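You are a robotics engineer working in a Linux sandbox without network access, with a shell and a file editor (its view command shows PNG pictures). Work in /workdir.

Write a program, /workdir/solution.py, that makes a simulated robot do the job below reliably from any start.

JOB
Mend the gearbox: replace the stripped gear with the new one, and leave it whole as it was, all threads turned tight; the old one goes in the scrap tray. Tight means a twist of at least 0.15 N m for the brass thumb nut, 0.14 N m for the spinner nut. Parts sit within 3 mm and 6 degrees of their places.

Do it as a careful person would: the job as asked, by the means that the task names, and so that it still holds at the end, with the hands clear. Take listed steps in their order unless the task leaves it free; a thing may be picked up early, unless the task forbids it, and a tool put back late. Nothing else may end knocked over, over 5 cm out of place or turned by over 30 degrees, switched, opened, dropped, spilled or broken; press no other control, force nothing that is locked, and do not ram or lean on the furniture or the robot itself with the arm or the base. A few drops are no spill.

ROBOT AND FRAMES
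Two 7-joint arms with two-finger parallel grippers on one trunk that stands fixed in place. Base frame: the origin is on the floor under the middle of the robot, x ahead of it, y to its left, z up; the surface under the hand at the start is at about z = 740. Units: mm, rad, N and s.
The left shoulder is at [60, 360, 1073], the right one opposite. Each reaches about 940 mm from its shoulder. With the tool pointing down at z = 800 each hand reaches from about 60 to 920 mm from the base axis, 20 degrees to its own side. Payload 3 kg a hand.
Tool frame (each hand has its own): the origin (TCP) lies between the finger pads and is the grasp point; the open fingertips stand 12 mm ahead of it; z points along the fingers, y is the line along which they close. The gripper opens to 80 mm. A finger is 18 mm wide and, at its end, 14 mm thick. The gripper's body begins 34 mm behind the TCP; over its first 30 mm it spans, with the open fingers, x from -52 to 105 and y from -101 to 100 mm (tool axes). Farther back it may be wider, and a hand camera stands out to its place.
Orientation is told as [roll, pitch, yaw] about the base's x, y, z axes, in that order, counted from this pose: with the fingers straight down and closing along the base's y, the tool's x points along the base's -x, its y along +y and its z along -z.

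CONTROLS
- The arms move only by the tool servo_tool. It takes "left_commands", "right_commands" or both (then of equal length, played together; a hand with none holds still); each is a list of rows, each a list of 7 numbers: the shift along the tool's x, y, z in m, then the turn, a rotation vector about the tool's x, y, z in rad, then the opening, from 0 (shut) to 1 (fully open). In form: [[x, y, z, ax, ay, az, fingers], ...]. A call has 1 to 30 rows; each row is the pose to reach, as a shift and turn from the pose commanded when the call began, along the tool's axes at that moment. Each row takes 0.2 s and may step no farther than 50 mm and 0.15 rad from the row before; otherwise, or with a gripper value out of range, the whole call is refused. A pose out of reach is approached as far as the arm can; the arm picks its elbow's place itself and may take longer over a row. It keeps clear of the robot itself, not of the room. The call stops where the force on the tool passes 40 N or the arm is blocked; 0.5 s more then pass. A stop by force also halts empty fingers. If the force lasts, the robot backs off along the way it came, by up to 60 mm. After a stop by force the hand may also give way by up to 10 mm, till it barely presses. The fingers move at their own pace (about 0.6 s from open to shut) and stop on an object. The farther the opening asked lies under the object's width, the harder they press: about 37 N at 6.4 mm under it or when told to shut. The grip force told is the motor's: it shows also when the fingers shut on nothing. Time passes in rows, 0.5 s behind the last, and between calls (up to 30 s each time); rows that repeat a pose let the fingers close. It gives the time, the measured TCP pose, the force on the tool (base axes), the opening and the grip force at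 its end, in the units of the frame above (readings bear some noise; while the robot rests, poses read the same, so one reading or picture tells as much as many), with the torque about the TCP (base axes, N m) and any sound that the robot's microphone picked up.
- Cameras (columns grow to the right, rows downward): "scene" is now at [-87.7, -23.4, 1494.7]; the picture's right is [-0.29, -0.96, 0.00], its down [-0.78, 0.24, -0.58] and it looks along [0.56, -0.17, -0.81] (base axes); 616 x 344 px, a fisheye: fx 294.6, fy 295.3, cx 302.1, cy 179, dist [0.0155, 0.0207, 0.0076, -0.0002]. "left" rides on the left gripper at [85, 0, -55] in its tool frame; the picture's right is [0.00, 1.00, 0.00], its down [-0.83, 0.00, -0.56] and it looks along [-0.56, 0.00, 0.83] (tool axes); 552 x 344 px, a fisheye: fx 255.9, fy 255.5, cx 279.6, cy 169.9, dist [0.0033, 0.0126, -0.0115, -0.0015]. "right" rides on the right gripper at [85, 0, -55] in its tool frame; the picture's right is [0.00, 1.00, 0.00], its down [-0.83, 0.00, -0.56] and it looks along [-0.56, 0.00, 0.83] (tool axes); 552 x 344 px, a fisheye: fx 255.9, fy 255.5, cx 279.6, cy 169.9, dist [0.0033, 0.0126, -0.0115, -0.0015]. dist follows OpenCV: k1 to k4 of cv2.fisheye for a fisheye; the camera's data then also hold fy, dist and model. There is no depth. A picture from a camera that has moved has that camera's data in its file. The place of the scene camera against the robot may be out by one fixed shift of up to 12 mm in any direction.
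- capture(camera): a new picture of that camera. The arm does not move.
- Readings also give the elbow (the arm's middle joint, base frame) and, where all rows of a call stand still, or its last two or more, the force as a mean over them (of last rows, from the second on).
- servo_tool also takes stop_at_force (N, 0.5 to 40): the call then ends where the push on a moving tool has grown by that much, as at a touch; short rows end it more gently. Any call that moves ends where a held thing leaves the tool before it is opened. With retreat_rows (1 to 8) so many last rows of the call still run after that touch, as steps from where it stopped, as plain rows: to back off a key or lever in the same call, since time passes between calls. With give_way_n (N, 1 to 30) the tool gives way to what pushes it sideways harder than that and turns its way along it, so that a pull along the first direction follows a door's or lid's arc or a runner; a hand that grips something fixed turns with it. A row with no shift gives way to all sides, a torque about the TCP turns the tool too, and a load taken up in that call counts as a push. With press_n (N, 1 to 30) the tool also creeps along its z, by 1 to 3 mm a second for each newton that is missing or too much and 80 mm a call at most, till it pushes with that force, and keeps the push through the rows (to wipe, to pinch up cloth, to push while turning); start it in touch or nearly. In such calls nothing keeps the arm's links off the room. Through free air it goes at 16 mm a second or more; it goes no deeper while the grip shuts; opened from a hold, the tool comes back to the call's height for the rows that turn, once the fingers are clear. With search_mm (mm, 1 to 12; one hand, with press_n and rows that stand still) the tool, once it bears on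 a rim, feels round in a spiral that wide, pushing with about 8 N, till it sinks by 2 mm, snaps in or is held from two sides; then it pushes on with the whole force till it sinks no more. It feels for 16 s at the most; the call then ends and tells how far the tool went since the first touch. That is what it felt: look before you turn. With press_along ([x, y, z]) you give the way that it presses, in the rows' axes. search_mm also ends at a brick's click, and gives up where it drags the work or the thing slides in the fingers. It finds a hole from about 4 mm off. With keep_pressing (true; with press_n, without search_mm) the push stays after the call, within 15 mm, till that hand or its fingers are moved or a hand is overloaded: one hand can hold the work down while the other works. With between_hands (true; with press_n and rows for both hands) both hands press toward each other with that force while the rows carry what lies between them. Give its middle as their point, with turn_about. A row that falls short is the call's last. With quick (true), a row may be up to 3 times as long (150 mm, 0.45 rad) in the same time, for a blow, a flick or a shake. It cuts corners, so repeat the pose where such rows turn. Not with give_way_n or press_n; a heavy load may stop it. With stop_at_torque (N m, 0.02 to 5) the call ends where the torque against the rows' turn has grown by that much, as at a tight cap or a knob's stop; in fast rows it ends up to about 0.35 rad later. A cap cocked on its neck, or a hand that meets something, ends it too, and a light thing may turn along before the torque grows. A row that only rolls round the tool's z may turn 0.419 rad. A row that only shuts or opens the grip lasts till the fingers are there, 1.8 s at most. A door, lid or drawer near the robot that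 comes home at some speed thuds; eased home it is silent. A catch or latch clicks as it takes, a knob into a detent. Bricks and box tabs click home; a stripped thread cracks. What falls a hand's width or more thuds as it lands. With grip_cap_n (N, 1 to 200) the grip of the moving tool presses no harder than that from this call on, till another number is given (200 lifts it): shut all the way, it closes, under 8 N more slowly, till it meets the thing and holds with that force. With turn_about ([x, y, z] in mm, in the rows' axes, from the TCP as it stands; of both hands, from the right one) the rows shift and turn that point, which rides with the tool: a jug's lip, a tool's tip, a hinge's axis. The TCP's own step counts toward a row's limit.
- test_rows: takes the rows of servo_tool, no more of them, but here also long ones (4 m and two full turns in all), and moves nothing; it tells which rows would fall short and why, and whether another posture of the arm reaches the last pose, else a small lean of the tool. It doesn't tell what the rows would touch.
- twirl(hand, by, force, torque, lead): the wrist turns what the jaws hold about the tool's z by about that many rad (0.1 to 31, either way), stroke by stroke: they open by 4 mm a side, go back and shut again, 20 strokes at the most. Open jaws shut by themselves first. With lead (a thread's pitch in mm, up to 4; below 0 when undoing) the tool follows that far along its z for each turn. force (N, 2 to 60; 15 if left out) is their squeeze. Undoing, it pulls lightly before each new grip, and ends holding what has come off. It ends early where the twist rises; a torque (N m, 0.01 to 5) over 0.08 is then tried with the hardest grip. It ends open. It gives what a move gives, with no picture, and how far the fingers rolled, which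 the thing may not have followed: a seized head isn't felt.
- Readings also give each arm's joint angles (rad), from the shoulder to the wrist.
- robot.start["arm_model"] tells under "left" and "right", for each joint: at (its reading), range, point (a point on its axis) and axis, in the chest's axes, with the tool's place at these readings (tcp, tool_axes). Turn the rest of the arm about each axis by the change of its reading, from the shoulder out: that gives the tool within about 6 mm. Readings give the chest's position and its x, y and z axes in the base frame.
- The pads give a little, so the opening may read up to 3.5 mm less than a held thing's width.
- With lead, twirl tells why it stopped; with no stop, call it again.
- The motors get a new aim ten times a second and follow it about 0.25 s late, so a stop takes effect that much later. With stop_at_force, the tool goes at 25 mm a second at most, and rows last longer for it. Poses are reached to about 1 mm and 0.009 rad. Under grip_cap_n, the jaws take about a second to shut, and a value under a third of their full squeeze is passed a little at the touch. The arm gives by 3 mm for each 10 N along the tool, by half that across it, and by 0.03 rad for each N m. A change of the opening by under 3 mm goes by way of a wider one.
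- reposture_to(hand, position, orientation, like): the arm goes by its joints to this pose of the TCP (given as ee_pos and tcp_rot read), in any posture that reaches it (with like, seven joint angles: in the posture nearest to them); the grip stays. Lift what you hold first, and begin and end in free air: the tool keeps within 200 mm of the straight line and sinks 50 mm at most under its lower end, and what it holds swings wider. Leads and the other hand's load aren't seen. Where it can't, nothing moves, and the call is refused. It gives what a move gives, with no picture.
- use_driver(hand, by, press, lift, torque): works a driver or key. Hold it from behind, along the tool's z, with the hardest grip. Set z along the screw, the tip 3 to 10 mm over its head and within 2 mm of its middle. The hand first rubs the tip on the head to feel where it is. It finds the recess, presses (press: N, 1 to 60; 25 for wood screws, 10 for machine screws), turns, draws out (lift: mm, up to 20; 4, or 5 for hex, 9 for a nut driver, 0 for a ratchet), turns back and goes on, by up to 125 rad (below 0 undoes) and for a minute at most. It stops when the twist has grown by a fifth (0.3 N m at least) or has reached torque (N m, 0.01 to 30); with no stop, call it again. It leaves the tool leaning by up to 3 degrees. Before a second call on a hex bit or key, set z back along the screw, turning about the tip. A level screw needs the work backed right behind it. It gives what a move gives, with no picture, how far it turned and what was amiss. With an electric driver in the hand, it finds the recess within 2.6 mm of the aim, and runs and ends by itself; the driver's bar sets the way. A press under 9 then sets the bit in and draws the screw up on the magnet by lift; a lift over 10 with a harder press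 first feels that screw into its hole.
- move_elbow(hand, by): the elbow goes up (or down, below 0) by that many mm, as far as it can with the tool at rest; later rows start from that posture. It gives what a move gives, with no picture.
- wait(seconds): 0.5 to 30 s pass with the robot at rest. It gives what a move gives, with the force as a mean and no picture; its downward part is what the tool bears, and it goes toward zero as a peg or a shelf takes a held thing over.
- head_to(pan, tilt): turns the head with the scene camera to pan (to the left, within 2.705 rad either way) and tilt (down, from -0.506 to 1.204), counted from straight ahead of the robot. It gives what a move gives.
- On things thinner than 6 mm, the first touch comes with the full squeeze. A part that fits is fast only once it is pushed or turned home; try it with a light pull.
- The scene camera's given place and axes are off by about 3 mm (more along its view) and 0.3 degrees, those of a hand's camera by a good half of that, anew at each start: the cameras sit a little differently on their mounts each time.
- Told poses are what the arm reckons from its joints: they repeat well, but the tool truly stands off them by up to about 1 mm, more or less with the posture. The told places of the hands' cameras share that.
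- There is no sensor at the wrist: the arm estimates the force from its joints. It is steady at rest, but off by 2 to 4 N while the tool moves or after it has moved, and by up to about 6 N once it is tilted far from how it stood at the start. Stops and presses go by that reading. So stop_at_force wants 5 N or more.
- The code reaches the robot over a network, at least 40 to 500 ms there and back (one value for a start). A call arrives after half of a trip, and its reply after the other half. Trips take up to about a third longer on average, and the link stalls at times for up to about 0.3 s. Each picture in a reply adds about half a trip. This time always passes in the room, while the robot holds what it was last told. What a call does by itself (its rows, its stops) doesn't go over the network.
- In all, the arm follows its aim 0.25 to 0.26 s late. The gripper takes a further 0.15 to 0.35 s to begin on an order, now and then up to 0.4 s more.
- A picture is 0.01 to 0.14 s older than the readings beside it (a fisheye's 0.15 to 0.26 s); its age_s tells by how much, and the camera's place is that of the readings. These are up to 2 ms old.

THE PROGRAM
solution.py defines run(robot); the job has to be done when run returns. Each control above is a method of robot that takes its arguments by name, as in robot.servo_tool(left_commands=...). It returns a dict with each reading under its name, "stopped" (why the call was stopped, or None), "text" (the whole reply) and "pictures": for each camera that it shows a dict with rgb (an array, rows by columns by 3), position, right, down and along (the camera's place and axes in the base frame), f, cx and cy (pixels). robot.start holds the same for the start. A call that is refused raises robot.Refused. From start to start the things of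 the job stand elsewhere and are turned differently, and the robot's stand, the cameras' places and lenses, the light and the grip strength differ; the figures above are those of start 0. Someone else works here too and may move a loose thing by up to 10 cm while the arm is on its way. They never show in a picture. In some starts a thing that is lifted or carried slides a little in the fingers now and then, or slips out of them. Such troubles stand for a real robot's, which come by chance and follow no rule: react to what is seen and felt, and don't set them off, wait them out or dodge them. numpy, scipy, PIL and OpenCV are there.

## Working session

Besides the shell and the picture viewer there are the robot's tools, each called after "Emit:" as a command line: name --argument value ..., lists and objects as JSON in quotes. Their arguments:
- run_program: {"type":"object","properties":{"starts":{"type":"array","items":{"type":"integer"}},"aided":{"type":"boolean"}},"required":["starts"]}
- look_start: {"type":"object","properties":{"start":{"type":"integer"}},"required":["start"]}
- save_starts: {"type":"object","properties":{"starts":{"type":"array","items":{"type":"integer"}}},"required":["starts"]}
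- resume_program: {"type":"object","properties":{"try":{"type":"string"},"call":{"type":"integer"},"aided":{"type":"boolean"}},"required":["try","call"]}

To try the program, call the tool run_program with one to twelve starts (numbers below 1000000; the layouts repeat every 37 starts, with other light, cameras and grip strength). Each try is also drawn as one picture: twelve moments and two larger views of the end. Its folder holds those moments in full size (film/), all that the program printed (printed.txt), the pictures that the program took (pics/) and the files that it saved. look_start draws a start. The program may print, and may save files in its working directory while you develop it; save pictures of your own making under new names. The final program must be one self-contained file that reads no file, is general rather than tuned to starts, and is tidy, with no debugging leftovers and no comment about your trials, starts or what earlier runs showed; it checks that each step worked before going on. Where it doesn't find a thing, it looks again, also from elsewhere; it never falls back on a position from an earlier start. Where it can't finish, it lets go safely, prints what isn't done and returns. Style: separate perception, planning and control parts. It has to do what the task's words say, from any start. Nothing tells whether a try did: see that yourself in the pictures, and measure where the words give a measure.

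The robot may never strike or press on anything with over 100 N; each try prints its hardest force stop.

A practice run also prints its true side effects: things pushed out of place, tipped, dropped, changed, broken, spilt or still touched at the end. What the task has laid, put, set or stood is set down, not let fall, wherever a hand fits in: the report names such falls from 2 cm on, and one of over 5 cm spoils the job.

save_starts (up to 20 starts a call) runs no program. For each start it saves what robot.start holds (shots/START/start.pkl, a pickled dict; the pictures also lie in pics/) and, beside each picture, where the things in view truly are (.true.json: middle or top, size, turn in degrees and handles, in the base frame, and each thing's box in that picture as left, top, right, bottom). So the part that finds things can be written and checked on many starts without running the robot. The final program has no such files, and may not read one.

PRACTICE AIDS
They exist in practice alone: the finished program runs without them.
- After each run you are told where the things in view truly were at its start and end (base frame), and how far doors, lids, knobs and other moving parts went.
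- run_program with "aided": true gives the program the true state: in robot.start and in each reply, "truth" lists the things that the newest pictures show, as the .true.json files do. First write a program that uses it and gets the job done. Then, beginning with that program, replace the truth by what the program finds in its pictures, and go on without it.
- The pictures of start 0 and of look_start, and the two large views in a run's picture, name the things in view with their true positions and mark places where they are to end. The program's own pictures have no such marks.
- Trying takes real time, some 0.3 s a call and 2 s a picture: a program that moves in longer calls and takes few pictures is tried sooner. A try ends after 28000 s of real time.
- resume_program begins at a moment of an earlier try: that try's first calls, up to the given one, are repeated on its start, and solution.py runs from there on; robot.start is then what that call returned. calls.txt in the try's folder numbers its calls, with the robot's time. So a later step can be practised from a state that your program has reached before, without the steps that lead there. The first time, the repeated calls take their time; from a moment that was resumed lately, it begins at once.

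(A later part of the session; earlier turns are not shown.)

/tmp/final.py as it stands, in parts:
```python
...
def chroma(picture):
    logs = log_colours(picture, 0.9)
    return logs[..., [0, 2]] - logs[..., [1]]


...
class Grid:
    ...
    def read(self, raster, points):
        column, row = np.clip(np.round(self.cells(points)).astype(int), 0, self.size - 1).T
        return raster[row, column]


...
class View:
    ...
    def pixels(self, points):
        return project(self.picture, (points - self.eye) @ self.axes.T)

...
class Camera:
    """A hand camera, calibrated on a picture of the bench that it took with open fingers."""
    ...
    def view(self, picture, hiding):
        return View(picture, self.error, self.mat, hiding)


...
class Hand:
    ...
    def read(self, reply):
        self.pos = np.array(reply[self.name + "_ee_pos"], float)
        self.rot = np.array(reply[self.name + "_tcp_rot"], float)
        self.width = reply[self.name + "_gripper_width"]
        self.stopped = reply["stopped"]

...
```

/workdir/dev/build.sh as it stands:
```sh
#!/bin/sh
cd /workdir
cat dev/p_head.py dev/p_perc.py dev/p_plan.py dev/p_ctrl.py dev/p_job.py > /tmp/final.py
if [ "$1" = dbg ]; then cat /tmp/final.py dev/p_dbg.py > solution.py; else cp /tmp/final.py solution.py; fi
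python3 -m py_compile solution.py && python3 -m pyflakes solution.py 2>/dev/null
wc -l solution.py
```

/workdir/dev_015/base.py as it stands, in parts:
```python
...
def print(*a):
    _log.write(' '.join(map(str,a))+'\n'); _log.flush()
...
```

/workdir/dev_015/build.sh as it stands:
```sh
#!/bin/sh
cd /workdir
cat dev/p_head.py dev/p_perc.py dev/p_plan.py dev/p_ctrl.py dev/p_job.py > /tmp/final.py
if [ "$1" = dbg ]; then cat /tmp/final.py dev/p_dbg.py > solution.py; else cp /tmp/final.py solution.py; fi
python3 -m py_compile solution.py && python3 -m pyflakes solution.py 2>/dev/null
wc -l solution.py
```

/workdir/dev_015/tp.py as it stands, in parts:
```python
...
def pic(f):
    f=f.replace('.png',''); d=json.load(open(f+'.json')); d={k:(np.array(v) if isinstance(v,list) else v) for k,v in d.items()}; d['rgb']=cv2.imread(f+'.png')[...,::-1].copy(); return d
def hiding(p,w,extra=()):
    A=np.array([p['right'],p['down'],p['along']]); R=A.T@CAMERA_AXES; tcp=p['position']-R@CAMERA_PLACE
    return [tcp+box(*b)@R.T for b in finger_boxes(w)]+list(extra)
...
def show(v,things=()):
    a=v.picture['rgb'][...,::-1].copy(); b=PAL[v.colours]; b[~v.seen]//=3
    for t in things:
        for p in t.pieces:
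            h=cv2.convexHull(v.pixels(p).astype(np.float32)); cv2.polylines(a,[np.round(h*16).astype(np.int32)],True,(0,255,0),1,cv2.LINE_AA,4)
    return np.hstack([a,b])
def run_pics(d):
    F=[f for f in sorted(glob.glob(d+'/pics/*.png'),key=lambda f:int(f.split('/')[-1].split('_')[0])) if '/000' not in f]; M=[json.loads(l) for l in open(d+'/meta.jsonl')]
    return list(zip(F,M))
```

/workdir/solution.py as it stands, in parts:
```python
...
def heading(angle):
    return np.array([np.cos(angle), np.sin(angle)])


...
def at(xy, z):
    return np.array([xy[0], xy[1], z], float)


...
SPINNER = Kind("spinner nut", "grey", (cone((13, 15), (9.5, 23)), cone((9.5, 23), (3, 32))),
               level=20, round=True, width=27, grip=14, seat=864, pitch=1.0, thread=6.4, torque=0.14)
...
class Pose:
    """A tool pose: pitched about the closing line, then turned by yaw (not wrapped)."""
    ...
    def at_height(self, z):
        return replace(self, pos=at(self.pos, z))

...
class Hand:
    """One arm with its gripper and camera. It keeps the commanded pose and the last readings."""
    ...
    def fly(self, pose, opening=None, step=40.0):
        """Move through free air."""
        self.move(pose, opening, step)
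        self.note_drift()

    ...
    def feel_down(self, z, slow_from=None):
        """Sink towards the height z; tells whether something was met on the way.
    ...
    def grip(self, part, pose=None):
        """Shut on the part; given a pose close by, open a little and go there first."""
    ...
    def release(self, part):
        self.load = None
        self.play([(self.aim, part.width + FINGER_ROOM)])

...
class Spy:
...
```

View /workdir/v/a.png

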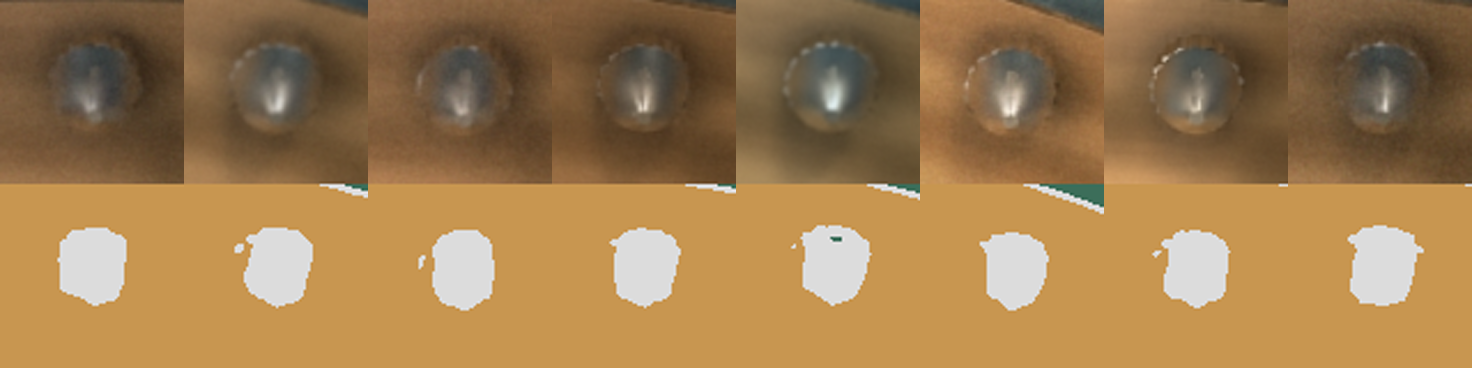

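```bash
cd /workdir; cat > dev/x2.py <<'EOF'

def experiment(robot):
    L = Hand(robot, "left")
    L.opening = 0.0
    L.aim = Pose(L.pos, L.rot[2])
    place = np.array([620., 170.]) if L.pos[1] < 150 else np.array([600., 300.])
    L.fly(Pose(at(place, 928), -1.0)); L.fly(L.aim.at_height(775)); L.feel_down(745); L.release(SPINNER)
    def views():
        L.fly(L.aim.at_height(850))
        L.fly(Pose(at(place, 928), -0.9), 80); robot.capture(camera="left")
        for y in (1.0, -1.1, -3.2):
            L.fly(Pose(at(place, 830), y)); L.fly(Pose(at(place - 15 * heading(y), 810), y)); robot.capture(camera="left"); L.fly(L.aim.at_height(830))
    views()
    L.fly(Pose(at(place, 830), -2.0, np.radians(-35)), 41); L.fly(L.aim.at_height(756.5), step=15); L.grip(SPINNER)
    L.fly(L.aim.at_height(800)); L.fly(replace(L.aim, pitch=np.radians(52))); L.feel_down(745, slow_from=770); L.release(SPINNER)
    L.fly(L.aim.at_height(830))
    views()
def run(robot):
    try: experiment(Spy(robot))
    except Exception:
        import traceback; print(traceback.format_exc()[-600:])
EOF
sh dev/build.sh dbg; cat dev/x2.py >> solution.py; for r in 12 2 26; do grep -m1 "fly<travel<put_away" runs/015_start$r/log.txt | cut -c1-80; done; sed -n 30,36p runs/015_start12/calls.txt
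```

```text
1316 solution.py
  107.7 #34 fly<travel<put_away l [677.5 365.7 928.4] [0.002, 0.003, 0.015] F [-
  100.7 #34 fly<travel<put_away l [625.1 565.7 928.1] [0.004, 0.0, 0.356] F [0.5
  107.3 #34 fly<travel<put_away l [676.8 412.  928.8] [0.003, 0.002, 0.089] F [0
30 98.0 s servo_tool
31 101.2 s servo_tool
32 102.7 s servo_tool
33 104.0 s servo_tool
34 107.7 s servo_tool
35 108.0 s capture
36 110.8 s servo_tool
```

Emit:
resume_program --try "015_start12" --call 33 --aided true

```text
start 12: the program ran to its end; ended at 191 s after 47 calls; force stops 0; side effects: none; picture: runs/017_start12/film.png
truly, at the start (base frame, mm): new gear middle [683.0, -158.0, 763.0], turned -82.0 degrees; gear guard middle [800.0, 100.0, 826.0], turned -90.0 degrees; slow flyer propeller middle [800.0, 100.0, 859.0], turned -90.0 degrees; brass thumb nut middle [800.0, 156.0, 837.0], turned -90.0 degrees; brass thumb nut middle [800.0, 44.0, 837.0], turned -90.0 degrees; spinner nut middle [800.0, 100.0, 880.0], turned -90.0 degrees; stripped gear middle [800.0, 100.0, 831.0], turned -90.0 degrees; scrap tray top [860.0, -155.0, 744.0], turned -90.0 degrees
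truly, at the end (base frame, mm): new gear middle [683.0, -158.0, 763.0], turned -82.0 degrees; gear guard middle [800.0, 100.0, 826.0], turned -90.0 degrees; slow flyer propeller middle [800.0, 100.0, 859.0], turned -90.0 degrees; brass thumb nut middle [800.0, 156.0, 837.0], turned -90.0 degrees; brass thumb nut middle [800.0, 44.0, 837.0], turned -90.0 degrees; spinner nut middle [615.0, 165.0, 751.0], turned -14.0 degrees; stripped gear middle [800.0, 100.0, 831.0], turned -90.0 degrees; scrap tray top [860.0, -155.0, 744.0], turned -90.0 degrees; drive parts board middle [780.0, 365.0, 752.0], turned -90.0 degrees; scrap tray middle [860.0, -155.0, 754.0], turned -90.0 degrees; leaflet middle [1053.0, 112.0, 873.0], turned -93.0 degrees; quad propeller middle [706.0, -460.0, 763.0], turned -90.0 degrees
```

```bash
cd /workdir; ls runs/017_start12/pics; grep -o "{spinner[^}]*}" runs/017_start12/log.txt | tail -8 | tr '\n' ' '; cat > /tmp/t9.py <<'EOF'
exec(open('/workdir/dev/tp.py').read())
ims=[]
cam=Camera(pic(run_pics('runs/015_start12')[0][0]),80)
F=sorted(glob.glob('runs/017_start12/pics/*.png'))[-8:]; M=[json.loads(l) for l in open('runs/017_start12/meta.jsonl')]
for f,m in zip(F,M):
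    p=pic(f); v=cam.view(p,hiding(p,80))
    t=[t for t in m['truth'] if 'spinner' in t['name'] and 'centre' in t][0]; print(t)
    c=v.pixels(np.array(t['centre'],float)).astype(int); s=show(v)
    a=s[c[1]-55:c[1]+55,c[0]-55:c[0]+55]; b=s[c[1]-55:c[1]+55,552+c[0]-55:552+c[0]+55]
    ch=(chroma(p)-cam.mat)[c[1]-55:c[1]+55,c[0]-55:c[0]+55]; d=np.clip(128+np.dstack([ch[...,0]]*3)*500,0,255).astype(np.uint8)
    ims.append(cv2.resize(np.vstack([a,b,d]),None,fx=1.75,fy=1.75,interpolation=cv2.INTER_CUBIC))
cv2.imwrite('v/a.png',np.hstack(ims))
EOF
python3 /tmp/t9.py | cut -c1-200
```

```text
058_left.json
058_left.png
062_left.json
062_left.png
067_left.json
067_left.png
072_left.json
072_left.png
090_left.json
090_left.png
094_left.json
094_left.png
098_left.json
098_left.png
103_left.json
103_left.png
{spinner  [-0.3 -0.1  1.1] y-53 t0} {spinner  [-0.2  0.5 -2. ] y-53 t0} {spinner  [-0.2 -0.2 -1.8] y-53 t1} {spinner  [0.4 1.1 0.7] y-27 t86} {spinner  [0.9 1.7 0. ] y-27 t87} {spinner  [1.  1.7 0.2] y-27 t87} {spinner  [0.9 1.7 0.2] y-27 t87} {spinner  [0.9 1.7 0.2] y-27 t87} {'name': 'spinner nut', 'centre': [620.0, 170.0, 756.0], 'size': [27.0, 27.0, 32.0], 'yaw': -53.0, 'tilt': 0, 'foot_top_z': [740.0, 772.0]}
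{'name': 'spinner nut', 'centre': [620.0, 170.0, 756.0], 'size': [27.0, 27.0, 32.0], 'yaw': -53.0, 'tilt': 0, 'foot_top_z': [740.0, 772.0]}
{'name': 'spinner nut', 'centre': [620.0, 170.0, 756.0], 'size': [27.0, 27.0, 32.0], 'yaw': -53.0, 'tilt': 0, 'foot_top_z': [740.0, 772.0]}
{'name': 'spinner nut', 'centre': [620.0, 170.0, 756.0], 'size': [27.0, 27.0, 32.0], 'yaw': -53.0, 'tilt': 0, 'foot_top_z': [740.0, 772.0]}
{'name': 'spinner nut', 'centre': [615.0, 165.0, 751.0], 'size': [27.0, 27.0, 32.0], 'yaw': -14.0, 'tilt': 115, 'foot_top_z': [729.0, 773.0]}
{'name': 'spinner nut', 'centre': [615.0, 165.0, 751.0], 'size': [27.0, 27.0, 32.0], 'yaw': -14.0, 'tilt': 115, 'foot_top_z': [729.0, 773.0]}
{'name': 'spinner nut', 'centre': [615.0, 165.0, 751.0], 'size': [27.0, 27.0, 32.0], 'yaw': -14.0, 'tilt': 115, 'foot_top_z': [729.0, 773.0]}
{'name': 'spinner nut', 'centre': [615.0, 165.0, 751.0], 'size': [27.0, 27.0, 32.0], 'yaw': -14.0, 'tilt': 115, 'foot_top_z': [729.0, 773.0]}
```

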